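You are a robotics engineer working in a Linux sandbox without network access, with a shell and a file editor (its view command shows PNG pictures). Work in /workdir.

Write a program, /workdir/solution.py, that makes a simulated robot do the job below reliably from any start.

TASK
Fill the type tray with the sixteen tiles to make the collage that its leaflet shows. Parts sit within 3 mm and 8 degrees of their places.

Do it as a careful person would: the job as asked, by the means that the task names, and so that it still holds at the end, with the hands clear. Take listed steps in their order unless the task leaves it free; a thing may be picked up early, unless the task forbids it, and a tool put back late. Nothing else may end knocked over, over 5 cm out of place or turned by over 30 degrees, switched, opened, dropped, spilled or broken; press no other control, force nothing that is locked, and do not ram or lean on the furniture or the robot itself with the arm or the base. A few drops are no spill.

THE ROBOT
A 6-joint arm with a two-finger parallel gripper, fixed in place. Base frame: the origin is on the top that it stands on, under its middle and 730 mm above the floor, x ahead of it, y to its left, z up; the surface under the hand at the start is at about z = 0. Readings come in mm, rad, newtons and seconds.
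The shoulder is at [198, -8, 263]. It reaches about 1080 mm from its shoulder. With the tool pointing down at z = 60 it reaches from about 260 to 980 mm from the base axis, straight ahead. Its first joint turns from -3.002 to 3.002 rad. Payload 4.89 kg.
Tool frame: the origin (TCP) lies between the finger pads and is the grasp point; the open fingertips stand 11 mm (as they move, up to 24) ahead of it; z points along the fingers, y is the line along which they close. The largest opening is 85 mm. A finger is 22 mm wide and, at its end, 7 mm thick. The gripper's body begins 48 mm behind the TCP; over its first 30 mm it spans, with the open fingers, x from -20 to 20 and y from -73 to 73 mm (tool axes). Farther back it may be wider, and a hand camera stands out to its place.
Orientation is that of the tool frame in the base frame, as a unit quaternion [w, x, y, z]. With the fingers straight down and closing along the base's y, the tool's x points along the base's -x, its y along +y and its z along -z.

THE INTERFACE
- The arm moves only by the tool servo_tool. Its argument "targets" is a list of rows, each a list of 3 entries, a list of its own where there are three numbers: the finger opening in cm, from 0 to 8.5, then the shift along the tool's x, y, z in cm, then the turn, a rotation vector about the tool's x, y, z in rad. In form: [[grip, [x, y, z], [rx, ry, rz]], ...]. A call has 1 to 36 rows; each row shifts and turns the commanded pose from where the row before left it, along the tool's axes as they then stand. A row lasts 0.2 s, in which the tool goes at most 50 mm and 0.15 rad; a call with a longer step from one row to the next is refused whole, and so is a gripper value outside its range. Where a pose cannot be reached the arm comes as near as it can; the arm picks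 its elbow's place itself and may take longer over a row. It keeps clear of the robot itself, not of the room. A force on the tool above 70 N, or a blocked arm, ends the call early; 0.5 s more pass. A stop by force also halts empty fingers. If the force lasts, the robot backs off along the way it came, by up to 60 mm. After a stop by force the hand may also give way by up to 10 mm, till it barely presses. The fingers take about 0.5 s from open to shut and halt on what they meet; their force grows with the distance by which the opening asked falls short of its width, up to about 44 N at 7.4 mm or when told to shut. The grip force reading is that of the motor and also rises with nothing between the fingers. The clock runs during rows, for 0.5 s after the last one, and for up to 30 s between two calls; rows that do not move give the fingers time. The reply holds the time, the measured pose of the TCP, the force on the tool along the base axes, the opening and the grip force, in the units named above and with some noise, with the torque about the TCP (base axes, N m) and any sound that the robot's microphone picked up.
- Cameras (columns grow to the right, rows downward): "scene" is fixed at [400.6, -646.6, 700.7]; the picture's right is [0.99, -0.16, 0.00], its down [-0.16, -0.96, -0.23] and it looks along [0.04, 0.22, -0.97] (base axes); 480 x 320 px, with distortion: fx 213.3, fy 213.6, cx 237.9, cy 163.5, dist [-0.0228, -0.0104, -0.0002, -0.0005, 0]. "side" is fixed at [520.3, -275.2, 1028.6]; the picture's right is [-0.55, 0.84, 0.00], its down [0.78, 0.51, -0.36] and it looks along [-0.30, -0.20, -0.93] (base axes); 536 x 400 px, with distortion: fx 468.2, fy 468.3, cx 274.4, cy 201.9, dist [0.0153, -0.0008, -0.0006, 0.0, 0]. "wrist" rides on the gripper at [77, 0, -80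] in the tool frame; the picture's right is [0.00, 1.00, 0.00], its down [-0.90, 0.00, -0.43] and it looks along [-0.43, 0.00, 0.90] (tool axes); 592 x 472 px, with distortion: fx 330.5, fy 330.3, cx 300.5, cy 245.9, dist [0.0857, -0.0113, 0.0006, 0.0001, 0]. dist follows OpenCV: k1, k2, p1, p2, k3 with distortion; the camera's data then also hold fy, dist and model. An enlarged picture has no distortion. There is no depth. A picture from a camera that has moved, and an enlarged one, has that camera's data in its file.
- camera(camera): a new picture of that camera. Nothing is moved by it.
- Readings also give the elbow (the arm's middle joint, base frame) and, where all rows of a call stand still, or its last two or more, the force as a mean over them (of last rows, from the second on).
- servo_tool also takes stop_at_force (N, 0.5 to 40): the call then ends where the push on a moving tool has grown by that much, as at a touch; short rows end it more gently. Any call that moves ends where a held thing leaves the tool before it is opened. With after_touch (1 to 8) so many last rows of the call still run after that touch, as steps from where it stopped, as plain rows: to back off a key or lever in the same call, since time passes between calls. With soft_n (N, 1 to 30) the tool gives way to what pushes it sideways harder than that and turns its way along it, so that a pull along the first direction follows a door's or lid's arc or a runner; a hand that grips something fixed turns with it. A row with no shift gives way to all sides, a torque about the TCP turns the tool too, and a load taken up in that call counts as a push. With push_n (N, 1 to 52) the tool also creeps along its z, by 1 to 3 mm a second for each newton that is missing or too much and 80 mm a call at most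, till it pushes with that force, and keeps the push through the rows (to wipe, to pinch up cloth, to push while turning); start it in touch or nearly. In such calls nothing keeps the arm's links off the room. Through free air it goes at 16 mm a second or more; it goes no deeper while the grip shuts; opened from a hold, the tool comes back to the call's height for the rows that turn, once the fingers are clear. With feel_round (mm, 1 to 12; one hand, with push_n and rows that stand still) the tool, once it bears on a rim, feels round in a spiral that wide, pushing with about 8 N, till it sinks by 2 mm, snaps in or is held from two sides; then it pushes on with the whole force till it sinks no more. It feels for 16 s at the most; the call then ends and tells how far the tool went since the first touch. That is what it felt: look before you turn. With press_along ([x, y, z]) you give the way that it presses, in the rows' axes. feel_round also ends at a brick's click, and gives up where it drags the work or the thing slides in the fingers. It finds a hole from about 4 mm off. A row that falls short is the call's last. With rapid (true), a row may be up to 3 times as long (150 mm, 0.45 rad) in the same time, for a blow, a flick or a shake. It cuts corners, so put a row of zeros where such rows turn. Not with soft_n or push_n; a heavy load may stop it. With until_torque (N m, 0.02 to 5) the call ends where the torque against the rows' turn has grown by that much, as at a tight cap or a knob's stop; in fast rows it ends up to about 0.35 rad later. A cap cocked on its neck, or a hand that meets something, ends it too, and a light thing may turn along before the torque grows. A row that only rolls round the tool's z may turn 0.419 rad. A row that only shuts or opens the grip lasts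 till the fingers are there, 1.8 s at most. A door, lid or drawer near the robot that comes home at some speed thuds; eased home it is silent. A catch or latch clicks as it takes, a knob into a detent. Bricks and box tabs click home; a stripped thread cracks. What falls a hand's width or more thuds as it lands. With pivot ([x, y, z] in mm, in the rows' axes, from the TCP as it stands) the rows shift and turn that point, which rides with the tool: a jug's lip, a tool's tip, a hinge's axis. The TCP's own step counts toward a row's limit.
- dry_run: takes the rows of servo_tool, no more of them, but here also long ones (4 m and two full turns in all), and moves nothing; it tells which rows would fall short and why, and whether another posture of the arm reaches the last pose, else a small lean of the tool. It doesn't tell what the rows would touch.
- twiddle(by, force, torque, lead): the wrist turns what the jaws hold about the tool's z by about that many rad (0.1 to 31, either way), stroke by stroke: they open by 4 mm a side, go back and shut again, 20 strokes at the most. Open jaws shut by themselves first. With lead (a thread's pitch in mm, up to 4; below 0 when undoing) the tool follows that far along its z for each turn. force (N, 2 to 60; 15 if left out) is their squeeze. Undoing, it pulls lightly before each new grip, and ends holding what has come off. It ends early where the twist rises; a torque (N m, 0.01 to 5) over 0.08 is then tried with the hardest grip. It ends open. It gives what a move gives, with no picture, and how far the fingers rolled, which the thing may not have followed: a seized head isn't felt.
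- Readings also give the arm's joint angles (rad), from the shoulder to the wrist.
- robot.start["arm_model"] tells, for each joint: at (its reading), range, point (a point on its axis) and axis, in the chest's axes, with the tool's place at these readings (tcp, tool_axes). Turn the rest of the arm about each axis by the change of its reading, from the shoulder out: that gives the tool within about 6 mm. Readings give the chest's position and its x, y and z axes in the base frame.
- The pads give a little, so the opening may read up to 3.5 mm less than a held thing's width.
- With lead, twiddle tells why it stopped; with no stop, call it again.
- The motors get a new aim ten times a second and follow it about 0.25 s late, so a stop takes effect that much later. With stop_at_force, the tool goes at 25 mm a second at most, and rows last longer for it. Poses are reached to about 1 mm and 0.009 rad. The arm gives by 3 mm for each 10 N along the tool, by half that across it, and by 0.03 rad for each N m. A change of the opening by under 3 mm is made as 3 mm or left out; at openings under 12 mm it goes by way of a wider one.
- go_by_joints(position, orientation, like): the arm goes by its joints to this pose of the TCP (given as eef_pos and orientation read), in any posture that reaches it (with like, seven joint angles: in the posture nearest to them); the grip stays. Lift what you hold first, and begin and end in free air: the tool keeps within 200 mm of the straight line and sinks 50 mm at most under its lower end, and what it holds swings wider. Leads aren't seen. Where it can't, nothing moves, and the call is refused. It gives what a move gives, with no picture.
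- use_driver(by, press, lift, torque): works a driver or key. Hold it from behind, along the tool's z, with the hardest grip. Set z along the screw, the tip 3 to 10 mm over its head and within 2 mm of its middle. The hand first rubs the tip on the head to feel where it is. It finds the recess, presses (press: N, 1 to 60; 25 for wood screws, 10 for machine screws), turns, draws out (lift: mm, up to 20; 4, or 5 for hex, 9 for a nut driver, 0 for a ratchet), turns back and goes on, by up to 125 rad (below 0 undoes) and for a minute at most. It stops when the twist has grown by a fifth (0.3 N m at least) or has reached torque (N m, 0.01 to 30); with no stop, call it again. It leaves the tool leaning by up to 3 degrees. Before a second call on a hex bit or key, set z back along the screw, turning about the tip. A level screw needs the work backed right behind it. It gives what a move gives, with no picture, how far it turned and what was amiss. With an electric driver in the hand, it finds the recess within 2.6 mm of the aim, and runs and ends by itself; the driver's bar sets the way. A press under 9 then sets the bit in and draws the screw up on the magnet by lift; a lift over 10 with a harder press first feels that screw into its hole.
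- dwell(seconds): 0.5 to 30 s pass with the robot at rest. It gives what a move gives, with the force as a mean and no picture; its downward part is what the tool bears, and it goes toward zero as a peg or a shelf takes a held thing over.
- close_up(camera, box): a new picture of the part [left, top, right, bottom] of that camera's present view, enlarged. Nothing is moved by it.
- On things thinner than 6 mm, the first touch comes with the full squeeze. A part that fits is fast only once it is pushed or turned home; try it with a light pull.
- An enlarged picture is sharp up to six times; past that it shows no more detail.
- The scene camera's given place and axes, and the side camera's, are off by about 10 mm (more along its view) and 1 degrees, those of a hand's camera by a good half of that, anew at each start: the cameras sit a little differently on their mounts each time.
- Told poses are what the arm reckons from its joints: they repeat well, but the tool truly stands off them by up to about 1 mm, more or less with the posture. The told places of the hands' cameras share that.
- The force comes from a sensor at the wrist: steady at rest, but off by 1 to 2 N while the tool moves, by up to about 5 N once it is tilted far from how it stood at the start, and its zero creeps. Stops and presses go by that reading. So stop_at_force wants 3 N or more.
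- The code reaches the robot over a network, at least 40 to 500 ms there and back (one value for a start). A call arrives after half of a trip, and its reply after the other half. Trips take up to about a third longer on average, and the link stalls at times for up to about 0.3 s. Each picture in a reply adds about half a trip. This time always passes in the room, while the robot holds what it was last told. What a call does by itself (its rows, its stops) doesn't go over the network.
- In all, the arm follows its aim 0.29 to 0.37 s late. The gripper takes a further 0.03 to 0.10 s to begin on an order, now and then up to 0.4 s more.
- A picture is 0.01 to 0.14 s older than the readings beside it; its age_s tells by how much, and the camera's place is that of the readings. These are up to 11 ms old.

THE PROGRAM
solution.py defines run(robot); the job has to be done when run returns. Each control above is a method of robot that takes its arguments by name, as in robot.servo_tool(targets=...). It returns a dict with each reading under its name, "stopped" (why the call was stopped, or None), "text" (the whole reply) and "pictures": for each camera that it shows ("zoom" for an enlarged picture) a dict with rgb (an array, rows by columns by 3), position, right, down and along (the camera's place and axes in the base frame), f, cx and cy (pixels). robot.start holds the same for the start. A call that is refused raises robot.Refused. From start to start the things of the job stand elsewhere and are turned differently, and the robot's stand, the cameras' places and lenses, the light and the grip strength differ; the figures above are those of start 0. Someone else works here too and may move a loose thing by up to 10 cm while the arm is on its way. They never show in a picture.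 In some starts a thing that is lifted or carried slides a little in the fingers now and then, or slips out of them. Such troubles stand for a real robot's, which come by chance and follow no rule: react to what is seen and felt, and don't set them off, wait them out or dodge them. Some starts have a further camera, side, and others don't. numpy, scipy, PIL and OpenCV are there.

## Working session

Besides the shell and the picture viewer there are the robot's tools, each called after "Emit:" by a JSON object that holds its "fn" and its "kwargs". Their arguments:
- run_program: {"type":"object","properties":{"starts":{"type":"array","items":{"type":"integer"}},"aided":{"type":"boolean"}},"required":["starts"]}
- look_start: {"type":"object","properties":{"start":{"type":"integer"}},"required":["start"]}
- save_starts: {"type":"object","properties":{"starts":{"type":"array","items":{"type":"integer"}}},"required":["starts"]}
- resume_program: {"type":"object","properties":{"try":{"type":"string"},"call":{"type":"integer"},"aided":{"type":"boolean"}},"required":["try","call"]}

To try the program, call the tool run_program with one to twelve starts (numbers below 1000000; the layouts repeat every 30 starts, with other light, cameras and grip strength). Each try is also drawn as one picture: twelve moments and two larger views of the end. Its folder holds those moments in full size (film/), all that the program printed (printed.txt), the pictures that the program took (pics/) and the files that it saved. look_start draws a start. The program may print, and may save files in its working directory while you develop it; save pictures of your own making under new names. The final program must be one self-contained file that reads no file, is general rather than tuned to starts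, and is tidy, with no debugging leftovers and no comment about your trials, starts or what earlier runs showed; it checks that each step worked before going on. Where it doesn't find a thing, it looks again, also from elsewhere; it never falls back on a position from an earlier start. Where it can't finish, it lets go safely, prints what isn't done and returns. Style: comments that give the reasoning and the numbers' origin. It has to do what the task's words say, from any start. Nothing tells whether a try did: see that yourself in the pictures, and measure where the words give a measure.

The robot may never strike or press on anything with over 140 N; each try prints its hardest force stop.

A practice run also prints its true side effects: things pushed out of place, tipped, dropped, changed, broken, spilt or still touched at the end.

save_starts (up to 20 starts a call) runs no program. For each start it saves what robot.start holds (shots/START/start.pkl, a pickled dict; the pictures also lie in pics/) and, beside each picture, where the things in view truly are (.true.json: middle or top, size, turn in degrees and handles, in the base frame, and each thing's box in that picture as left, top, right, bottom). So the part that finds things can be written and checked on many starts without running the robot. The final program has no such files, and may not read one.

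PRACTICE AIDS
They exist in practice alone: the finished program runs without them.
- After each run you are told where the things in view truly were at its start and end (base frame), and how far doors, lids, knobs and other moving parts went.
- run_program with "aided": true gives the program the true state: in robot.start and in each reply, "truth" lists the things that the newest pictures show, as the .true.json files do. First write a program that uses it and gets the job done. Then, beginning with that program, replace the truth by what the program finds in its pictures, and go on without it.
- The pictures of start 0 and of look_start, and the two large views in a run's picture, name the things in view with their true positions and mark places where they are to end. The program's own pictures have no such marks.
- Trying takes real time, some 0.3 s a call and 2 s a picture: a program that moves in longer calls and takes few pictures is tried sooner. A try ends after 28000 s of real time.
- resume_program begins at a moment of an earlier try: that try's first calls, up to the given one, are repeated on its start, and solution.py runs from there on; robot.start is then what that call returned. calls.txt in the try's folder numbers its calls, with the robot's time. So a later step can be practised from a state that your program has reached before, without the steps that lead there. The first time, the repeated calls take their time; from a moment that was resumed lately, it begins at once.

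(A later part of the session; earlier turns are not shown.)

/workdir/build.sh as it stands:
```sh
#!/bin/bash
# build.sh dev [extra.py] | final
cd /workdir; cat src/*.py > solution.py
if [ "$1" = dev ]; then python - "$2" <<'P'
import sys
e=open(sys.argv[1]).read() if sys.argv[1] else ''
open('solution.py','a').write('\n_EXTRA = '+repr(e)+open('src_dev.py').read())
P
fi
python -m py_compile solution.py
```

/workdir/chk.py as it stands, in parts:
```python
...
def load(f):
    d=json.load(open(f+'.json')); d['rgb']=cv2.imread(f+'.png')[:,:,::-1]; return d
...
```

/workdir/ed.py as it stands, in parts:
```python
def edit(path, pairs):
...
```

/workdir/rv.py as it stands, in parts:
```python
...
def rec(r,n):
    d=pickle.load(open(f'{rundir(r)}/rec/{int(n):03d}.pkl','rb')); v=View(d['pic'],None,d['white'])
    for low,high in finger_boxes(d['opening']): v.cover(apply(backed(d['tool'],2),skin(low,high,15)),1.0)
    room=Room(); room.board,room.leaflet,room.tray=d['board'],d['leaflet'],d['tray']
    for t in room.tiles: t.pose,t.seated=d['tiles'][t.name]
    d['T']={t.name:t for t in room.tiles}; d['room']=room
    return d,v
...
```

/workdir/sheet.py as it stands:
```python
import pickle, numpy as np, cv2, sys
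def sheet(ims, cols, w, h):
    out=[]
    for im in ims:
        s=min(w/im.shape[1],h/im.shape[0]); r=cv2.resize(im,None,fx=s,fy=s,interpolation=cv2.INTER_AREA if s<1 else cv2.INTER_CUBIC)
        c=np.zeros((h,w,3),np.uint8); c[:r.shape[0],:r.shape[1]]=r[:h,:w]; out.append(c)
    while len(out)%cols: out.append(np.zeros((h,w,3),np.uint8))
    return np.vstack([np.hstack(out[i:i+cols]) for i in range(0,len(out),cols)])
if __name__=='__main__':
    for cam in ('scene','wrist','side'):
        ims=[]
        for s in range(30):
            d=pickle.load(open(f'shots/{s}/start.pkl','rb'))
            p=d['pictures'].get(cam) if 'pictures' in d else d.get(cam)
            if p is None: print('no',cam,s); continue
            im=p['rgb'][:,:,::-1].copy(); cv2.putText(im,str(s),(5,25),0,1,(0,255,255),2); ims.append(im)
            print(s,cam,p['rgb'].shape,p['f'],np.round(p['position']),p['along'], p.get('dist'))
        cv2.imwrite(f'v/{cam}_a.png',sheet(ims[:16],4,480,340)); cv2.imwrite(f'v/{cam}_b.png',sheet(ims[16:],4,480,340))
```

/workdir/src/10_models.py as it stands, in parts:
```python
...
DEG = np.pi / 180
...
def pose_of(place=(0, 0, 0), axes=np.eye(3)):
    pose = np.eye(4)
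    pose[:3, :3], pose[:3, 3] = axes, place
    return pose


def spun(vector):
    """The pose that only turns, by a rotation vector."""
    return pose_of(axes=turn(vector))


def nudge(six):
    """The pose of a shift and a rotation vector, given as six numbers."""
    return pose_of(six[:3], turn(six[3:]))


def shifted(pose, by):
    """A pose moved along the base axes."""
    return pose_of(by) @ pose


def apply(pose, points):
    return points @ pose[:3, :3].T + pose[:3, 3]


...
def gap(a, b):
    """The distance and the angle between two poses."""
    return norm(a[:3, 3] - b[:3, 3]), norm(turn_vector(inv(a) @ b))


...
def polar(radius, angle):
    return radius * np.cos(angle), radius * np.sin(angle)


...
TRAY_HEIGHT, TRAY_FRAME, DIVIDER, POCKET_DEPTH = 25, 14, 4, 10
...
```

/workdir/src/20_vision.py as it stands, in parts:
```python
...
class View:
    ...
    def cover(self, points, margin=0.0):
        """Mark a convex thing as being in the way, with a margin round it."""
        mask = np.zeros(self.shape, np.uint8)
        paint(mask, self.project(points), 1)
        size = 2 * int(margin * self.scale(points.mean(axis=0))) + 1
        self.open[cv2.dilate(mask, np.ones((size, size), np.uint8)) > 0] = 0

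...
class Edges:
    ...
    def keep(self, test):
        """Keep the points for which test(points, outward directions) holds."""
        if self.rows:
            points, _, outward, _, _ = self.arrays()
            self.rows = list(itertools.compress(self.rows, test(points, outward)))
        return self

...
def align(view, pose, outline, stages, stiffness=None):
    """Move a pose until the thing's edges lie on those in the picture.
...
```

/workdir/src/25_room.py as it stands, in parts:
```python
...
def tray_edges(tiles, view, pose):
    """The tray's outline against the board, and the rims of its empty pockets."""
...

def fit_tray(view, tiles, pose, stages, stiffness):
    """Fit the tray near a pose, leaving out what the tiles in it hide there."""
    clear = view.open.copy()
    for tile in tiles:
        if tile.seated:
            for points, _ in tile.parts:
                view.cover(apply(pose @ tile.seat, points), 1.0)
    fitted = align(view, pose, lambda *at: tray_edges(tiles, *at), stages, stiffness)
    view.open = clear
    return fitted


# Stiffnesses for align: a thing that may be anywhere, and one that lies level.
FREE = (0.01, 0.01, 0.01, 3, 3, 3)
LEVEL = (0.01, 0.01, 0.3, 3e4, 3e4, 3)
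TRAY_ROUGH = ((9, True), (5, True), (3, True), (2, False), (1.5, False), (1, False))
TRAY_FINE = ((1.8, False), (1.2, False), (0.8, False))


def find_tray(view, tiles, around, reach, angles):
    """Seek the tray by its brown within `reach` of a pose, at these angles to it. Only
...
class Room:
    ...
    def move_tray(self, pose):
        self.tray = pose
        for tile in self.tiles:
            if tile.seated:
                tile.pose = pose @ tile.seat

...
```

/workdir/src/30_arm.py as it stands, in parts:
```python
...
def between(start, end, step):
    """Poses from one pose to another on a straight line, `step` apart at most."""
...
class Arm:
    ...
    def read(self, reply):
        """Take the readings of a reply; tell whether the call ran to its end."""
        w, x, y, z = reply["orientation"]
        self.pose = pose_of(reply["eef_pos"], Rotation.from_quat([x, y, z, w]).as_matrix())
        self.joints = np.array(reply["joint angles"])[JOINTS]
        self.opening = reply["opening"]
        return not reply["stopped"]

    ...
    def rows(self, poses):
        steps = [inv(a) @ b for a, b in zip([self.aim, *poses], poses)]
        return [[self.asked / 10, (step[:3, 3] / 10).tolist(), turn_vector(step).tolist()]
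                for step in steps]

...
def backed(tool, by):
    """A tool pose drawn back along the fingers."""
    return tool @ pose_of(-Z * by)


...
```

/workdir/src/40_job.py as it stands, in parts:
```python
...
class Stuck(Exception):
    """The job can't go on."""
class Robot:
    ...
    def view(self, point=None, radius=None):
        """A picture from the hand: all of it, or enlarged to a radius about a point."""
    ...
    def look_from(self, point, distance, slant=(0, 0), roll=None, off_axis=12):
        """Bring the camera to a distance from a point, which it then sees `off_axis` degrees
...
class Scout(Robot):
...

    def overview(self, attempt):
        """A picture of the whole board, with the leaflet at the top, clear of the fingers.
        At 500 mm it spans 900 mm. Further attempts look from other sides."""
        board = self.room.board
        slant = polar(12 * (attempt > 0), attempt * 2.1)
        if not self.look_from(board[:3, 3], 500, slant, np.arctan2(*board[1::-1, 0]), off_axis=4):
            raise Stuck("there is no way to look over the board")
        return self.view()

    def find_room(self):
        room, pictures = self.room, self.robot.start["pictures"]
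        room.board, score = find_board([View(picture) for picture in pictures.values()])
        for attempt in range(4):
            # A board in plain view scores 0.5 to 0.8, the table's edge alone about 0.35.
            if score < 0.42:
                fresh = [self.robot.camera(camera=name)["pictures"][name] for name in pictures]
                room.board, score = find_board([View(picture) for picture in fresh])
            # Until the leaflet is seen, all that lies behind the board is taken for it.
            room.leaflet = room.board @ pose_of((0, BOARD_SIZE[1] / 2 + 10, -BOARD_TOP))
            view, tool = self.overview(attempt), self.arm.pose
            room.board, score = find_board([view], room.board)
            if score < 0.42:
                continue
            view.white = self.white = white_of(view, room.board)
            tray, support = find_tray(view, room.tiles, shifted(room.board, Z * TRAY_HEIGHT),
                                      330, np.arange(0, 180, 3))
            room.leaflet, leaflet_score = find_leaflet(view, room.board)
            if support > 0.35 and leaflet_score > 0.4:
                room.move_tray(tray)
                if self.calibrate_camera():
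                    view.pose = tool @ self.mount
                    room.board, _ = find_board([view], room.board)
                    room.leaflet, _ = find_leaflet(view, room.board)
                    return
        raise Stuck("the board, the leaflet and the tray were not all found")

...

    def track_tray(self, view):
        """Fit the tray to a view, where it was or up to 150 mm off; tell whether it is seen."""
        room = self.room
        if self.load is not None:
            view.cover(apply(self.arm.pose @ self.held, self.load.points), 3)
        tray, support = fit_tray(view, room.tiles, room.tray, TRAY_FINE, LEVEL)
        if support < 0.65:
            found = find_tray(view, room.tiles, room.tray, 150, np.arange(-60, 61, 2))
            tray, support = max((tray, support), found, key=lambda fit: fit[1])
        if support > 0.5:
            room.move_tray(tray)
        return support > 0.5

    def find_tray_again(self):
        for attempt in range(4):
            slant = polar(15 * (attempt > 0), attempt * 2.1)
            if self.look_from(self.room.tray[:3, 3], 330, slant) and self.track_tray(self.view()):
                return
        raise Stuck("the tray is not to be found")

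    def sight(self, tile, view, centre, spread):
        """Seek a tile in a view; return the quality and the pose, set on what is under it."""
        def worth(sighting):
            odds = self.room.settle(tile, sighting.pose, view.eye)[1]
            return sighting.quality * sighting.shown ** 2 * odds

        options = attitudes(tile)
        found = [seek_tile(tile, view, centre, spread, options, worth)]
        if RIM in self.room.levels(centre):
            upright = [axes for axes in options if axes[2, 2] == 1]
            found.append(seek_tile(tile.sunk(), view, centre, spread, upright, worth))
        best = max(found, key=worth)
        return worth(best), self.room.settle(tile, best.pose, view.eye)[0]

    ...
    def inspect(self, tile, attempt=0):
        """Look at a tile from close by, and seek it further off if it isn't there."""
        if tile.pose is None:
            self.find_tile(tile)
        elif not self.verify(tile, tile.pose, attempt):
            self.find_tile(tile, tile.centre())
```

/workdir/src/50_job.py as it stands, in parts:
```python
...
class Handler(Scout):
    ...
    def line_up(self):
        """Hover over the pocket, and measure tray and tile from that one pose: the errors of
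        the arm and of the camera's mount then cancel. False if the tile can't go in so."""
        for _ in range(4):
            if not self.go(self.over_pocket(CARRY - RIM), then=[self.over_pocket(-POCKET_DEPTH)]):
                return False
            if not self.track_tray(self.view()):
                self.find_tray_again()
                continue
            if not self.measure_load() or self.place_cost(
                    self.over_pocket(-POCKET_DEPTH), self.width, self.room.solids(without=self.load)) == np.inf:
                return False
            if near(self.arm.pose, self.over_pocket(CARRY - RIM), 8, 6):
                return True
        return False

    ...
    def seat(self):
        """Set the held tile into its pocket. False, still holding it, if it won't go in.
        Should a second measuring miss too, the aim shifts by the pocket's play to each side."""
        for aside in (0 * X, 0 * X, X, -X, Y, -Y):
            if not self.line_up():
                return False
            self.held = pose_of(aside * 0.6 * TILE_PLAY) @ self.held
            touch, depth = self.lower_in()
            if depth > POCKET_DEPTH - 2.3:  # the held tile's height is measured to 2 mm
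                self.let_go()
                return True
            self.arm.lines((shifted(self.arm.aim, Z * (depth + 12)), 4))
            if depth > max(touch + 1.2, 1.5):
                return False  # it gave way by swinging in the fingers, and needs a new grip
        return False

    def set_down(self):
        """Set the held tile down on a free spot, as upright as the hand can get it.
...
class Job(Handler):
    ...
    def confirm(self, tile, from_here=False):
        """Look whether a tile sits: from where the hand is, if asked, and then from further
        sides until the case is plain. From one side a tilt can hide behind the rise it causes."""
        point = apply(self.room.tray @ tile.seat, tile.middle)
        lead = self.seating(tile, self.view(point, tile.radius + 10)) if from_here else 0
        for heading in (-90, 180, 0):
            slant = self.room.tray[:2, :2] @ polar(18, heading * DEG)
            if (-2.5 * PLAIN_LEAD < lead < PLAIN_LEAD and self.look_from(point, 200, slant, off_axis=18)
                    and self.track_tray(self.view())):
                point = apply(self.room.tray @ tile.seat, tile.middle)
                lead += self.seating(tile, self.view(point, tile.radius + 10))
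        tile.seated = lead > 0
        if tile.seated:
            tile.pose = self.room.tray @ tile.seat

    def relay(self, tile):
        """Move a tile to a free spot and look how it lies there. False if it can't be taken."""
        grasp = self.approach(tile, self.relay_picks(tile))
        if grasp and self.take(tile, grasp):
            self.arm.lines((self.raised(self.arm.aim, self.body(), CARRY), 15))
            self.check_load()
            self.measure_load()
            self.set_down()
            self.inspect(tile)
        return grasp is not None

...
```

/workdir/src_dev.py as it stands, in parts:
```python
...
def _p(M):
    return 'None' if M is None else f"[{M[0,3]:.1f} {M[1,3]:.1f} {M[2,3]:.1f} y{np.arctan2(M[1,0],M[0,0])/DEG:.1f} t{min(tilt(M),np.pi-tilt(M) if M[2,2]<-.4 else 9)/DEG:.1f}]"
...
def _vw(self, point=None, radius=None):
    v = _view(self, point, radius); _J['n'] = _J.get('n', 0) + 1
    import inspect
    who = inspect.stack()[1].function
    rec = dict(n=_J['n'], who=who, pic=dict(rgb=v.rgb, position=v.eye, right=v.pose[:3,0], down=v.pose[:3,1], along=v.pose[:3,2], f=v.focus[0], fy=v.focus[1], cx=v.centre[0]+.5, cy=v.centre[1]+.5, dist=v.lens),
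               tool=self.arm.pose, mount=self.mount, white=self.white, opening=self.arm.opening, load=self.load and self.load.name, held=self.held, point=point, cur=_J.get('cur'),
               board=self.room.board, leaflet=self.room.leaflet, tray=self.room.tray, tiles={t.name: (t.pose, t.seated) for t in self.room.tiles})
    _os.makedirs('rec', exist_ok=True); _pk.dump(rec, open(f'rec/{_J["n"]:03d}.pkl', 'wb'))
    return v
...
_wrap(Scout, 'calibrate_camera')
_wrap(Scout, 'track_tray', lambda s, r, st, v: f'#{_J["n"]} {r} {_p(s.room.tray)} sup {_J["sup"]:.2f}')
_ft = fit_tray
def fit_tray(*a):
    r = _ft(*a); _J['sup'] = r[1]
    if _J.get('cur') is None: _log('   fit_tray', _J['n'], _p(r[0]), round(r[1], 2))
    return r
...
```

View /workdir/v/a.png

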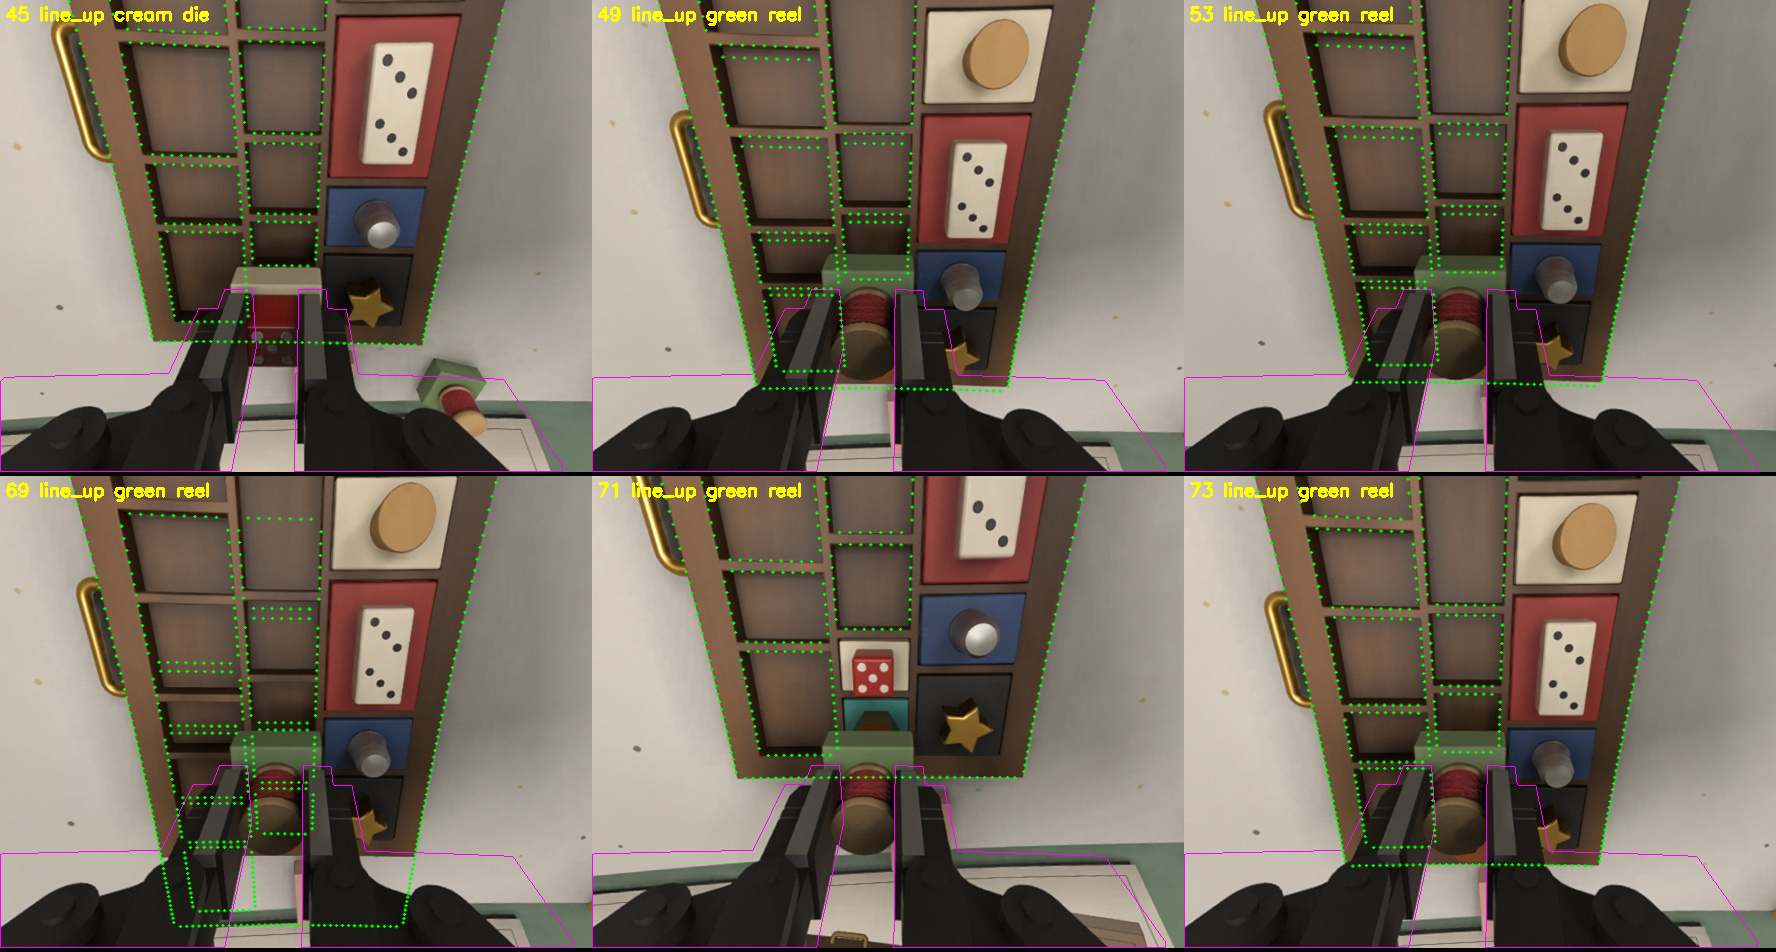

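```bash
cd /workdir; cat > t_tray.py <<'E'
from rv import *
RIGID=(1e6,)*6
def both(view,tiles,pose):
    clear=view.open.copy()
    for tile in tiles:
        if tile.seated:
            for points,_ in tile.parts: view.cover(apply(pose@tile.seat,points),1.0)
    out=[align(view,pose,lambda *at: tray_edges(tiles,*at).keep(lambda p,o: o@ax!=0),TRAY_FINE[-1:],RIGID)[1] for ax in (X,Y)]
    view.open=clear; return out
R=[]
for dname in sorted(glob.glob('runs/01[347]_start*'))[int(sys.argv[1])::2]:
    r=dname.split('/')[1].replace('start',''); fs=sorted(glob.glob(dname+'/rec/*.pkl'))
    recs=[pickle.load(open(f,'rb')) for f in fs]
    P=np.array([x['tray'][:3,3] for x in recs[12:] if x['tray'] is not None]); 
    if len(P)<10: continue
    med=np.median(P,axis=0); base=min((x['tray'] for x in recs[12:] if x['tray'] is not None),key=lambda T:norm(T[:3,3]-med))
    for x in recs:
        if x['who'] not in('line_up','confirm') or x['point'] is not None: continue
        d,v=rec(r,x['n']); tiles=d['room'].tiles
        if d['load']: v.cover(apply(d['tool']@d['held'],d['T'][d['load']].points),3)
        row=[]
        for sh in [(0,0),(4,0),(-4,0),(0,4),(0,-4),(30,0),(-60,0)]:
            T,s=fit_tray(v,tiles,base@pose_of((*sh,0)),TRAY_FINE,LEVEL)
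            row.append([*(inv(base)@T)[:3,3],s,*both(v,tiles,T)])
        R.append((r,x['n'],x['who'],sum(t.seated for t in tiles),np.array(row)))
pickle.dump(R,open(f'/tmp/tray{sys.argv[1]}.pkl','wb'))
E
export OMP_NUM_THREADS=1; time (python t_tray.py 0 & python t_tray.py 1; wait)
cat > /tmp/s.py <<'E'
import pickle,numpy as np
np.set_printoptions(precision=2,suppress=True,linewidth=190)
R=pickle.load(open('/tmp/tray0.pkl','rb'))+pickle.load(open('/tmp/tray1.pkl','rb'))
A=np.array([r[4] for r in R]); print(A.shape)
q=(0,1,5,25,50,75,95,99,100)
print('true: shift',np.percentile(np.linalg.norm(A[:,0,:2],axis=1),q))
for k,n in ((3,'all'),(4,'x'),(5,'y')): print(n,np.percentile(A[:,0,k],q))
print('min',np.percentile(A[:,0,4:].min(1),q))
for j in range(1,7):
    w=np.linalg.norm(A[:,j,:2]-A[:,0,:2],axis=1)>1.5
    print(j,w.sum(),'all',np.percentile(A[w,j,3],q[4:]),'min',np.percentile(A[w,j,4:].min(1),q[4:]),'beats true all/min',(A[w,j,3]>A[w,0,3]).sum(),(A[w,j,4:].min(1)>A[w,0,4:].min(1)).sum())
for i in np.argsort(A[:,0,4:].min(1))[:14]: print(R[i][:4],A[i,0])
for i in np.argsort(-np.linalg.norm(A[:,0,:2],axis=1))[:14]: print(R[i][:4],A[i,0])
E
python /tmp/s.py
```

```text
(500, 7, 6)
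true: shift [0.01 0.02 0.04 0.14 0.23 0.34 0.64 1.3  2.15]
all [0.38 0.57 0.62 0.69 0.78 0.85 0.93 0.98 1.  ]
x [0.14 0.44 0.51 0.62 0.72 0.81 0.93 1.   1.  ]
y [0.51 0.59 0.64 0.72 0.8  0.89 0.96 1.   1.  ]
min [0.14 0.44 0.51 0.61 0.7  0.79 0.88 0.95 0.99]
1 499 all [0.65 0.72 0.81 0.87 0.94] min [0.42 0.48 0.55 0.6  0.62] beats true all/min 24 12
2 499 all [0.65 0.72 0.81 0.85 0.9 ] min [0.43 0.5  0.63 0.7  0.79] beats true all/min 52 43
3 499 all [0.47 0.53 0.62 0.68 0.78] min [0.34 0.4  0.47 0.51 0.61] beats true all/min 0 1
4 500 all [0.4  0.49 0.61 0.65 0.7 ] min [0.23 0.3  0.42 0.47 0.5 ] beats true all/min 0 1
5 500 all [0.57 0.67 0.83 0.9  0.93] min [0.16 0.22 0.38 0.55 0.77] beats true all/min 9 2
6 500 all [0.44 0.54 0.68 0.76 0.94] min [0.14 0.21 0.36 0.44 0.61] beats true all/min 4 1
('014_22', 22, 'confirm', 0) [ 0.51 -0.75  0.1   0.38  0.14  0.6 ]
('014_22', 19, 'line_up', 0) [ 1.19 -0.49  0.44  0.51  0.26  0.65]
('014_14', 74, 'line_up', np.int64(12)) [ 0.23 -0.11 -0.09  0.66  0.36  0.8 ]
('014_14', 90, 'line_up', np.int64(15)) [-0.47 -0.19 -0.2   0.87  0.41  0.97]
('017_15', 51, 'line_up', np.int64(7)) [-0.05  0.01  0.12  0.6   0.44  0.7 ]
('017_15', 57, 'line_up', np.int64(7)) [ 0.22  0.28 -0.    0.59  0.44  0.66]
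('014_15', 19, 'line_up', 0) [ 0.07  0.27 -0.2   0.6   0.44  0.61]
('013_7', 44, 'line_up', np.int64(6)) [ 0.07  0.01 -0.1   0.63  0.44  0.76]
('013_4', 73, 'line_up', np.int64(12)) [ 0.01  0.08 -0.06  0.65  0.45  0.78]
('017_15', 63, 'line_up', np.int64(7)) [ 0.29  0.04 -0.29  0.6   0.45  0.73]
('014_14', 46, 'line_up', np.int64(6)) [ 0.01 -0.04  0.01  0.6   0.46  0.63]
('017_27', 51, 'line_up', np.int64(7)) [-0.09  0.25 -0.13  0.67  0.46  0.74]
('017_26', 43, 'line_up', np.int64(6)) [-0.01 -0.02  0.07  0.59  0.46  0.65]
('014_17', 48, 'line_up', np.int64(6)) [ 0.03 -0.09 -0.02  0.69  0.47  0.81]
('014_22', 25, 'line_up', np.int64(1)) [-2.13 -0.29  0.18  0.73  0.75  0.7 ]
('014_22', 29, 'line_up', np.int64(1)) [-1.9  -0.07  0.22  0.7   0.73  0.68]
('014_22', 33, 'line_up', np.int64(1)) [-1.43 -0.05  0.23  0.71  0.68  0.79]
('014_22', 104, 'line_up', np.int64(14)) [1.33 0.29 0.22 0.91 0.91 0.89]
('014_22', 37, 'line_up', np.int64(2)) [-1.33  0.22 -0.11  0.77  0.84  0.68]
('014_22', 116, 'confirm', np.int64(16)) [ 1.28  0.24 -0.34  0.75  0.77  0.76]
('014_22', 19, 'line_up', 0) [ 1.19 -0.49  0.44  0.51  0.26  0.65]
('014_22', 108, 'line_up', np.int64(15)) [1.17 0.47 0.07 0.96 0.75 0.95]
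('014_22', 46, 'line_up', np.int64(3)) [-1.22  0.26  0.03  0.77  0.83  0.73]
('014_22', 114, 'confirm', np.int64(16)) [ 1.23  0.02 -0.16  0.77  0.57  0.87]
('014_22', 44, 'line_up', np.int64(3)) [-1.04  0.42 -0.15  0.77  0.88  0.72]
('014_22', 50, 'line_up', np.int64(4)) [-1.    0.1   0.08  0.76  0.65  0.86]
('014_16', 46, 'confirm', np.int64(5)) [ 0.39  0.89 -0.1   0.64  0.57  0.75]
('014_22', 100, 'line_up', np.int64(13)) [ 0.9  -0.1  -0.18  0.84  0.79  0.89]
real	1m43.251s
user	3m17.807s
sys	0m2.566s
```

```bash
cd /workdir; cat > /tmp/e.py <<'E'
exec(open('/workdir/ed.py').read())
edit('src/25_room.py',[(('def fit_tray(','# Stiffnesses for align: a thing that may'),'''def fit_tray(view, tiles, pose, stages, stiffness):
    """Fit the tray near a pose, leaving out what the tiles in it hide there. Its long edges
    still fit if it is off along them, so the support is that of the worse direction."""
    def support_across(axis):
        edges = tray_edges(tiles, view, pose).keep(lambda _, outward: outward @ axis != 0)
        return align(view, pose, lambda *_: edges, stages[-1:], FIXED)[1]

    clear = view.open.copy()
    for tile in tiles:
        if tile.seated:
            for points, _ in tile.parts:
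                view.cover(apply(pose @ tile.seat, points), 1.0)
    pose, _ = align(view, pose, lambda *at: tray_edges(tiles, *at), stages, stiffness)
    support = min(support_across(X), support_across(Y))
    view.open = clear
    return pose, support


'''),
("# Stiffnesses for align: a thing that may be anywhere, and one that lies level.\n","# Stiffnesses for align: a thing that may be anywhere, one that lies level, and one held still.\n"),
("TRAY_ROUGH = (","FIXED = (1e6,) * 6\nTRAY_ROUGH = (")])
E
python /tmp/e.py; cat ed.py; sed -n '/^def fit_tray/,/^def find_tray/p' src/25_room.py
cat > t_tray2.py <<'E'
from rv import *
R=[]
for dname in sorted(glob.glob('runs/01[347]_start*'))[int(sys.argv[1])::2]:
    r=dname.split('/')[1].replace('start',''); fs=sorted(glob.glob(dname+'/rec/*.pkl'))
    recs=[pickle.load(open(f,'rb')) for f in fs]
    if len(recs)<20: continue
    for i,x in enumerate(recs):
        if x['who'] not in('overview','calibrate_camera','find_tray_again'): continue
        d,v=rec(r,x['n']); tiles=d['room'].tiles; nxt=recs[min(i+1,len(recs)-1)]
        if d['load']: v.cover(apply(d['tool']@d['held'],d['T'][d['load']].points),3)
        if x['who']=='overview':
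            v.white=nxt['white']; T,s=find_tray(v,tiles,shifted(nxt['board'],Z*TRAY_HEIGHT),330,np.arange(0,180,3))
            s2=fit_tray(v,tiles,T@spun(Z*np.pi),TRAY_ROUGH,LEVEL)[1]
        elif x['who']=='calibrate_camera':
            T,s2=find_tray(v,tiles,d['tray'],120,np.arange(-30,31,2)); T,s=fit_tray(v,tiles,T,TRAY_FINE,FREE)
        else:
            T,s=find_tray(v,tiles,d['tray']@nudge(np.array([40,-50,0,0,0,.3])),150,np.arange(-60,61,2)); s2=fit_tray(v,tiles,T@pose_of(4*X),TRAY_FINE,LEVEL)[1]
        R.append((r,x['n'],x['who'],s,s2,gap(T,nxt['tray'])[0],gap(T,nxt['tray'])[1]/DEG))
pickle.dump(R,open(f'/tmp/tray{sys.argv[1]}.pkl','wb'))
E
export OMP_NUM_THREADS=1; time (python t_tray2.py 0 & python t_tray2.py 1; wait)
cat > /tmp/s.py <<'E'
import pickle,numpy as np
np.set_printoptions(precision=2,suppress=True,linewidth=190)
R=pickle.load(open('/tmp/tray0.pkl','rb'))+pickle.load(open('/tmp/tray1.pkl','rb'))
q=(0,2,10,50,90,98,100)
for w in('overview','calibrate_camera','find_tray_again'):
    A=np.array([r[3:] for r in R if r[2]==w]); print(w,len(A)); print(np.percentile(A,q,axis=0).T, 'lead', np.percentile(A[:,0]-A[:,1],q))
    for r in sorted([r for r in R if r[2]==w],key=lambda r:r[3])[:4]: print('   ',r[:2],np.array(r[3:]))
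E
python /tmp/s.py
```

```text
def edit(path, pairs):
    path='/workdir/'+path; s=open(path).read()
    for a,b in pairs:
        if isinstance(a,tuple):
            i=s.index(a[0]); j=s.index(a[1],i) if a[1] else len(s); s=s[:i]+b+s[j:]
        else:
            assert s.count(a)==1,(path,a,s.count(a)); s=s.replace(a,b)
    open(path,'w').write(s)
def fit_tray(view, tiles, pose, stages, stiffness):
    """Fit the tray near a pose, leaving out what the tiles in it hide there. Its long edges
    still fit if it is off along them, so the support is that of the worse direction."""
    def support_across(axis):
        edges = tray_edges(tiles, view, pose).keep(lambda _, outward: outward @ axis != 0)
        return align(view, pose, lambda *_: edges, stages[-1:], FIXED)[1]

    clear = view.open.copy()
    for tile in tiles:
        if tile.seated:
            for points, _ in tile.parts:
                view.cover(apply(pose @ tile.seat, points), 1.0)
    pose, _ = align(view, pose, lambda *at: tray_edges(tiles, *at), stages, stiffness)
    support = min(support_across(X), support_across(Y))
    view.open = clear
    return pose, support


# Stiffnesses for align: a thing that may be anywhere, one that lies level, and one held still.
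FREE = (0.01, 0.01, 0.01, 3, 3, 3)
LEVEL = (0.01, 0.01, 0.3, 3e4, 3e4, 3)
FIXED = (1e6,) * 6
TRAY_ROUGH = ((9, True), (5, True), (3, True), (2, False), (1.5, False), (1, False))
TRAY_FINE = ((1.8, False), (1.2, False), (0.8, False))


def find_tray(view, tiles, around, reach, angles):
overview 26
[[0.67 0.67 0.71 0.78 0.82 0.84 0.84]
 [0.32 0.35 0.41 0.45 0.48 0.5  0.51]
 [0.   0.   0.   0.   0.   0.   0.  ]
 [0.   0.   0.   0.   0.   0.   0.  ]] lead [0.25 0.25 0.27 0.32 0.38 0.42 0.46]
    ('013_4', 1) [0.67 0.32 0.   0.  ]
    ('014_14', 1) [0.68 0.42 0.   0.  ]
    ('017_28', 1) [0.71 0.41 0.   0.  ]
    ('014_16', 1) [0.72 0.46 0.   0.  ]
calibrate_camera 208
[[ 0.61  0.66  0.7   0.8   0.86  0.9   0.91]
 [ 0.62  0.67  0.71  0.8   0.86  0.89  0.92]
 [ 0.04  0.1   0.18  0.41  5.94 12.27 14.63]
 [ 0.02  0.05  0.07  0.16  0.38  0.59  0.93]] lead [-0.08 -0.04 -0.02 -0.    0.02  0.04  0.05]
    ('017_25', 9) [0.61 0.62 0.53 0.22]
    ('017_28', 6) [0.65 0.68 0.22 0.08]
    ('014_21', 9) [0.66 0.67 0.24 0.26]
    ('017_15', 2) [ 0.66  0.65 12.61  0.41]
find_tray_again 26
[[0.77 0.78 0.83 0.88 0.93 0.94 0.95]
 [0.   0.   0.   0.08 0.32 0.67 0.94]
 [0.01 0.01 0.01 0.02 0.04 0.07 0.08]
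 [0.   0.   0.   0.01 0.02 0.03 0.03]] lead [-0.02  0.18  0.53  0.8   0.88  0.93  0.93]
    ('014_19', 83) [0.77 0.19 0.05 0.03]
    ('017_28', 44) [0.8  0.41 0.03 0.02]
    ('013_6', 95) [0.82 0.03 0.04 0.01]
    ('017_27', 99) [0.83 0.36 0.03 0.01]
real	0m50.173s
user	1m29.269s
sys	0m2.007s
```

```bash
cd /workdir; cat > /tmp/e.py <<'E'
exec(open('/workdir/ed.py').read())
edit('src/40_job.py',[(('    def track_tray(','    def sight('),'''    def tray_view(self):
        """A whole picture, less what the held tile hides."""
        view = self.view()
        if self.load is not None:
            view.cover(apply(self.arm.pose @ self.held, self.load.points), 3)
        return view

    def track_tray(self):
        """Measure the tray from close by; False if it wasn't where it had been. From so near
        its ends may be out of sight and one divider can pass for another, so a tray that
        has moved is sought from further off."""
        tray, support = fit_tray(self.tray_view(), self.room.tiles, self.room.tray, TRAY_FINE, LEVEL)
        if support < 0.35:  # in place it is 0.45 or more, and off its place about 0.15
            self.find_tray_again()
            return False
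        self.room.move_tray(tray)
        return True

    def find_tray_again(self):
        """Seek the tray up to 150 mm off, lying across a picture that holds all of it."""
        room = self.room
        for attempt in range(4):
            way = room.tray[:2, 0] * np.sign(room.tray[:, 0] @ self.arm.pose[:, 1])
            slant = polar(15 * (attempt > 0), attempt * 2.1)
            if self.look_from(room.tray[:3, 3], 330 + 40 * attempt, slant, np.arctan2(*way[::-1])):
                tray, support = find_tray(self.tray_view(), room.tiles, room.tray, 150, np.arange(-60, 61, 2))
                if support > 0.5:
                    room.move_tray(tray)
                    return
        raise Stuck("the tray is not to be found")

'''),("if support > 0.35 and leaflet_score","if support > 0.45 and leaflet_score")])
edit('src/50_job.py',[("""            if not self.track_tray(self.view()):
                self.find_tray_again()
                continue
""","""            if not self.track_tray():
                continue
"""),
("""        Should a second measuring miss too, the aim shifts by the pocket's play to each side.\"\"\"
        for aside in (0 * X, 0 * X, X, -X, Y, -Y):
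""","""        After two misses the tray is found anew, and the aim shifts by the play to each side.\"\"\"
        for misses, aside in enumerate((0 * X, 0 * X, 0 * X, X, -X, Y, -Y)):
            if misses == 2:
                self.find_tray_again()
"""),
("and self.track_tray(self.view())):","and self.track_tray()):"),
("""                self.set_down()
            if not tile.seated:""","""                self.set_down()
                self.find_tray_again()  # the push on its rim may have shifted it
            if not tile.seated:""")])
edit('src_dev.py',[("lambda s, r, st, v: f'#{_J[\"n\"]} {r} {_p(s.room.tray)} sup {_J[\"sup\"]:.2f}')","lambda s, r, st: f'#{_J[\"n\"]} {r} {_p(s.room.tray)} sup {_J[\"sup\"]:.2f}')\n_wrap(Scout, 'find_tray_again', lambda s, r, st: f'#{_J[\"n\"]} {_p(s.room.tray)} sup {_J[\"sup\"]:.2f}')\n_wrap(Robot, 'back_out', lambda s, r, st: 'True' if r else '')"),
("who = inspect.stack()[1].function","who = inspect.stack()[1].function\n    if who == 'tray_view': who = {'track_tray': 'line_up'}.get(inspect.stack()[2].function, 'find_tray_again')")])
E
python /tmp/e.py; ./build.sh dev; sed -n '/== cream cork/,/== teal nut/p' runs/017_start28/log.txt | cut -c1-170 | head -50; grep -n -B8 -A3 "grip did not take" runs/017_start28/log.txt | cut -c1-170 | head -70
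```

```text
== cream cork [124.4 -790.1 7.6 y133.2 t17.5]
348 approach cream cork cost 0.0 w 19 tip 0 spare 20 lean 17
348 sight #58 cream cork q 0.70 [124.6 -789.7 7.7 y133.5 t17.4]
355 take True w 18.9 open 18.7
362 track_tray #59 True [272.9 -468.4 37.0 y-80.2 t0.0] sup 0.78
362 measure_load #60 True q0.83(s0.89 b0.89 t0.87 x0.00) best 0.86 d [-0.75  0.21 -0.17] [ 0.32 -0.12 -0.27]
368 lower_in True first 0.4 [0.33 0.21 0.77] [ 0.15  0.04 -0.17] F [-0.4  0.1  0.2]
372 seating #61 cream cork True lead 0.26 q0.73(s0.75 b0.93 t0.92 x0.00) [0.53 0.1  0.  ] [-0. 
372 fit_in cream cork seated=True
== teal cog [110.6 -631.1 0.0 y67.1 t0.0]
378 approach teal cog cost 0.0 w 14 tip 0 spare 20 lean 0
378 sight #62 teal cog q 0.67 [110.1 -629.8 0.0 y67.0 t0.0]
386 take True w 13.9 open 13.9
393 track_tray #63 True [273.0 -468.4 36.7 y-80.1 t0.0] sup 0.79
393 measure_load #64 True q0.60(s0.84 b0.85 t0.43 x0.00) best 0.66 d [-0.42  0.11  0.65] [-0.12  0.19  0.19]
398 lower_in True first 10.0 [0.08 0.49 0.01] [0.01 0.2  0.2 ] F [ 0.1 -0.1  1.6]
402 seating #65 teal cog True lead 0.21 q0.58(s0.61 b0.90 t0.67 x0.00) [0.41 0.26 0.  ] [ 0. 
402 fit_in teal cog seated=True
== teal nut [266.8 -149.7 12.0 y90.4 t0.0]
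81-182 track_tray #34 True [272.9 -468.6 37.0 y-80.0 t0.1] sup 0.73
82-182 measure_load #35 True q0.72(s0.76 b0.90 t0.74 x0.00) best 0.84 d [-1.07  0.15 -4.6 ] [0.   1.81 0.1 ]
83-188 lower_in False first 1.2 [-0.23  0.09  7.25] [ 0.11 -0.13  0.12] F [-0.1  0.9 -0.6]
84-200 set_down red domino [223.8 -258.5 23.4 y-89.9 t0.3]
85-202 sight #36 red domino q 0.71 [221.8 -260.6 19.5 y92.0 t15.1]
86-202 verify red domino True
87-205 approach red domino cost 0.4 w 20 tip 10 spare 20 lean 5
88-205 sight #37 red domino q 0.75 [221.3 -260.4 20.4 y91.9 t16.6]
89:!! take: Upset the grip did not take
90-217 sight #38 red domino q 0.54 [221.5 -259.6 23.4 y92.0 t18.7]
91-221 sight #39 red domino q 0.71 [221.7 -261.0 19.4 y92.2 t14.9]
92-221 verify red domino True
93-224 approach red domino cost 0.4 w 20 tip 10 spare 20 lean 5
94-224 sight #40 red domino q 0.75 [221.5 -260.8 20.5 y91.9 t16.8]
95:!! take: Upset the grip did not take
96-236 sight #41 red domino q 0.43 [195.5 -255.5 40.0 y-163.2 t69.6]
97-240 sight #42 red domino q 0.71 [221.6 -260.9 19.4 y92.0 t15.0]
98-240 verify red domino True
99-244 approach red domino cost 0.4 w 20 tip 10 spare 20 lean 5
100-244 sight #43 red domino q 0.75 [221.4 -260.4 20.4 y92.0 t16.8]
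101:!! take: Upset the grip did not take
102-256 track_tray #44 True [273.2 -468.8 36.6 y-80.1 t0.0] sup 0.79
103-256 reaches NO [213.6 -88.0 255.6 y121.6 t6.8] [-1.5  -1.27  2.59  1.43  1.52 -0.47]
104-256 reaches NO [213.6 -88.0 255.6 y121.6 t6.8] [-1.5  -1.27  2.59  1.43  1.52 -0.47]
```

```bash
cd /workdir; sed -n '104,135p' runs/017_start28/log.txt | cut -c1-170; grep -n "black finial" runs/017_start28/log.txt | cut -c1-150 | head -20; python rv.py 17_28 35 36 37 40 41 43
```

```text
256 reaches NO [213.6 -88.0 255.6 y121.6 t6.8] [-1.5  -1.27  2.59  1.43  1.52 -0.47]
285 sight #52 red domino q 0.86 [221.6 -261.0 19.5 y92.1 t14.9]
285 sight #52 blue domino q 0.53 [118.1 -319.7 4.8 y95.4 t9.7]
285 sight #52 blue domino q 0.51 [118.1 -319.7 4.8 y95.4 t9.7]
285 sight #52 blue domino q 0.01 [504.9 -254.1 31.0 y135.6 t61.2]
285 sight #52 pink bobbin q 0.64 [417.2 -331.7 12.0 y159.3 t0.0]
285 sight #52 teal cog q 0.42 [110.7 -631.3 0.0 y67.0 t0.0]
285 sight #52 teal cog q 0.03 [277.5 -127.4 31.7 y-11.5 t66.4]
285 sight #52 teal cog q 0.44 [110.6 -631.1 0.0 y67.1 t0.0]
285 sight #52 teal cog q 0.04 [251.4 -138.2 40.0 y-178.7 t113.4]
285 sight #52 teal cog q 0.00 [252.9 -185.6 31.5 y-60.0 t65.0]
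285 sight #52 cream cog q 0.76 [268.0 -674.2 12.0 y3.3 t0.0]
285 sight #52 yellow bobbin q 0.75 [342.7 -150.4 12.0 y89.8 t0.0]
285 sight #52 cream cork q 0.82 [124.4 -790.1 7.6 y133.2 t17.5]
285 sight #52 yellow knob q 0.54 [474.7 -162.8 9.5 y67.0 t24.0]
285 sight #52 yellow knob q 0.00 [231.5 -273.6 35.1 y-120.0 t62.0]
285 sight #52 yellow knob q 0.00 [196.6 -326.6 25.8 y0.7 t83.8]
285 sight #52 yellow knob q 0.07 [409.1 -588.2 35.4 y-178.2 t63.7]
285 sight #52 yellow knob q 0.06 [188.9 -473.6 32.4 y-123.7 t92.8]
285 sight #52 red thimble q 0.77 [403.2 -580.9 12.0 y-14.7 t0.0]
285 sight #52 teal nut q 0.58 [266.6 -150.3 12.0 y89.5 t0.0]
285 sight #52 teal nut q 0.68 [266.8 -149.7 12.0 y90.4 t0.0]
285 sight #52 green reel q 0.35 [334.2 -220.8 12.0 y10.3 t0.0]
285 sight #52 green reel q 0.53 [333.7 -221.6 12.0 y9.9 t0.0]
285 sight #52 green reel q 0.10 [333.5 -220.4 12.0 y10.8 t0.0]
285 sight #52 green reel q 0.00 [331.4 -220.9 19.0 y5.1 t23.9]
285 sight #52 green reel q 0.35 [334.3 -220.9 12.0 y10.5 t0.0]
285 sight #52 black finial q 0.67 [189.6 -297.7 12.0 y89.0 t0.0]
285 sight #52 pink knob q 0.14 [371.0 -651.7 12.0 y34.7 t0.0]
285 sight #52 pink knob q 0.57 [371.0 -652.0 12.0 y34.2 t0.0]
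285 sight #52 pink knob q 0.17 [371.1 -651.7 12.0 y34.8 t0.0]
285 sight #52 pink knob q 0.61 [371.0 -652.0 12.0 y34.2 t0.0]
43:70 sight #17 black finial q 0.00 [335.5 -451.9 18.3 y0.1 t23.9] (first)
47:70 survey missing ['black finial']
131:285 sight #52 black finial q 0.67 [189.6 -297.7 12.0 y89.0 t0.0]
207:== black finial [189.6 -297.7 12.0 y89.0 t0.0]
208:496 approach black finial cost 0.0 w 18 tip 0 spare 20 lean 0
209:496 sight #80 black finial q 0.64 [189.9 -298.0 12.0 y-0.7 t0.0]
212:510 sight #81 black finial q 0.64 [189.0 -296.2 12.0 y-9.2 t0.0]
213:514 sight #82 black finial q 0.67 [189.1 -296.6 12.0 y80.8 t0.0]
214:514 verify black finial True
215:514 find_tile black finial [189.1 -296.6 12.0 y80.8 t0.0]
216:518 approach black finial cost 0.0 w 18 tip 0 spare 20 lean 0
217:518 sight #83 black finial q 0.66 [188.8 -296.8 12.0 y80.8 t0.0]
224:541 seating #88 black finial True lead 0.13 q0.52(s0.61 b0.73 t0.74 x0.00) [-0.18 -0.72  0.  ] [-
225:541 fit_in black finial seated=True
314:815 seating #127 black finial True lead 0.20 q0.37(s0.50 b0.55 t0.74 x0.00) [-0.24  0.23  0.  ] [ 
```

View /workdir/v/a.png

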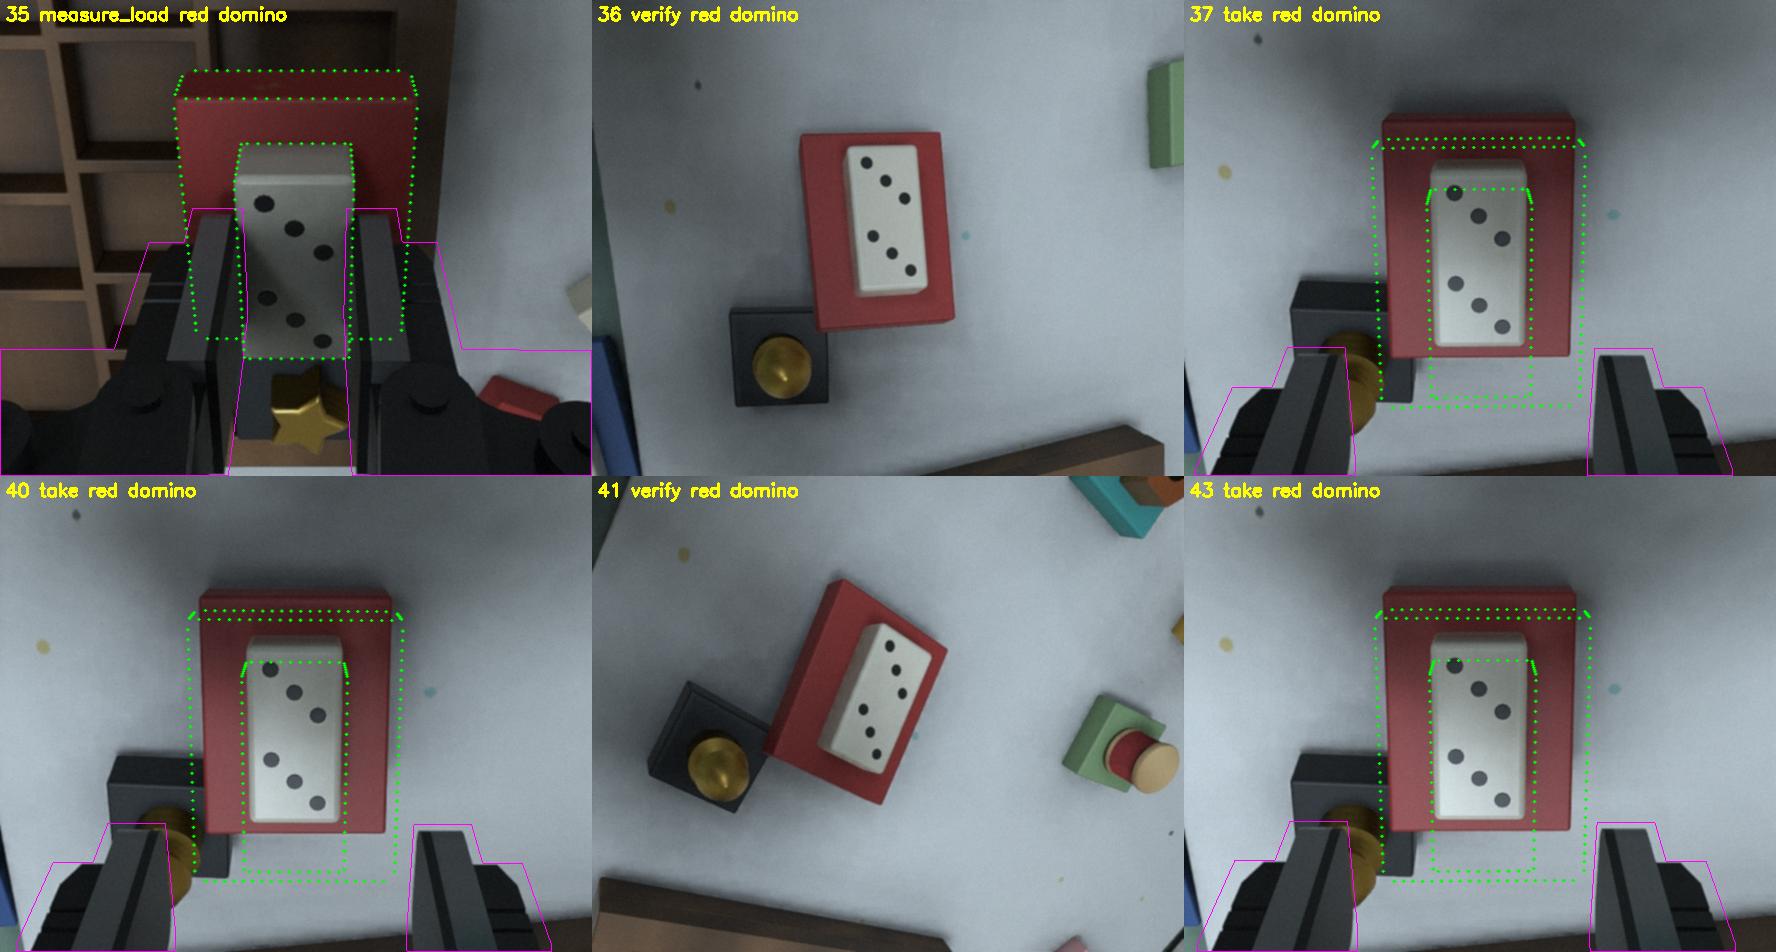

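```bash
cd /workdir; awk '{d=sqrt($3*$3+$4*$4+$5*$5); if ($1==1 && d>2.5) print FILENAME, FNR, $0}' runs/01[347]_start*/err.txt | head -40; grep -n -E " (20[3-9]|21[0-9])\.[0-9] s" runs/017_start28/calls.txt
```

```text
runs/013_start12/err.txt 109 1 5 1.27 -0.2 3.11 0.09 -0.02 -0.16
runs/013_start12/err.txt 111 1 6 -1.18 -0.71 -2.86 -0.14 0.05 -0.07
runs/014_start15/err.txt 68 1 6 14.61 -0.91 -41.15 0.01 0.06 -0.22
runs/014_start15/err.txt 69 1 5 0.41 -0.15 -89.37 0.01 0.05 -0.18
runs/014_start18/err.txt 170 1 3 0.29 0.36 3.54 -0.19 0.26 0.05
runs/014_start18/err.txt 171 1 5 0.48 0.6 -3.21 -0.16 0.09 0.16
runs/017_start28/err.txt 60 1 8 0.19 1.34 17.81 0.09 -0.2 0.08
runs/017_start28/err.txt 68 1 8 0.18 2.87 19.05 0.13 -0.03 -0.16
runs/017_start28/err.txt 76 1 8 0.89 2.4 19.25 0.11 -0.03 0.11
runs/017_start29/err.txt 84 1 6 0.71 -0.3 4.12 -0.24 -0.27 0.05
runs/017_start29/err.txt 85 1 5 -0.02 -0.39 -2.75 0.05 -0.13 0.03
125:125 205.4 s servo_tool
126:126 205.5 s close_up
127:127 207.2 s servo_tool
128:128 209.0 s servo_tool
129:129 210.5 s servo_tool
130:130 212.0 s servo_tool
131:131 214.1 s servo_tool
132:132 214.2 s dry_run
133:133 216.6 s servo_tool
134:134 216.6 s close_up
135:135 217.1 s dry_run
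```

```bash
cd /workdir; cat > x_dry2.py <<'E'
def run(robot):
    s = robot.start
    print({k: v for k, v in s.items() if k in ('eef_pos','orientation','joint angles','opening')})
    class A(Arm):
        def __init__(self, robot):
            self.robot = robot; self.asked = s['opening']; self.read(s); self.aim = self.pose
    arm = A(robot)
    goal = backed(arm.aim, -36)
    print(robot.dry_run(targets=arm.rows([goal]))['text'][:400])
    print(robot.dry_run(targets=arm.rows(between(arm.aim, goal, 5)))['text'][:400])
    r = robot.servo_tool(targets=arm.rows(between(arm.aim, goal, 5)), stop_at_force=5)
    print(r['stopped'], r['text'][:900])
E
./build.sh dev x_dry2.py
```

```text
(no output)
```

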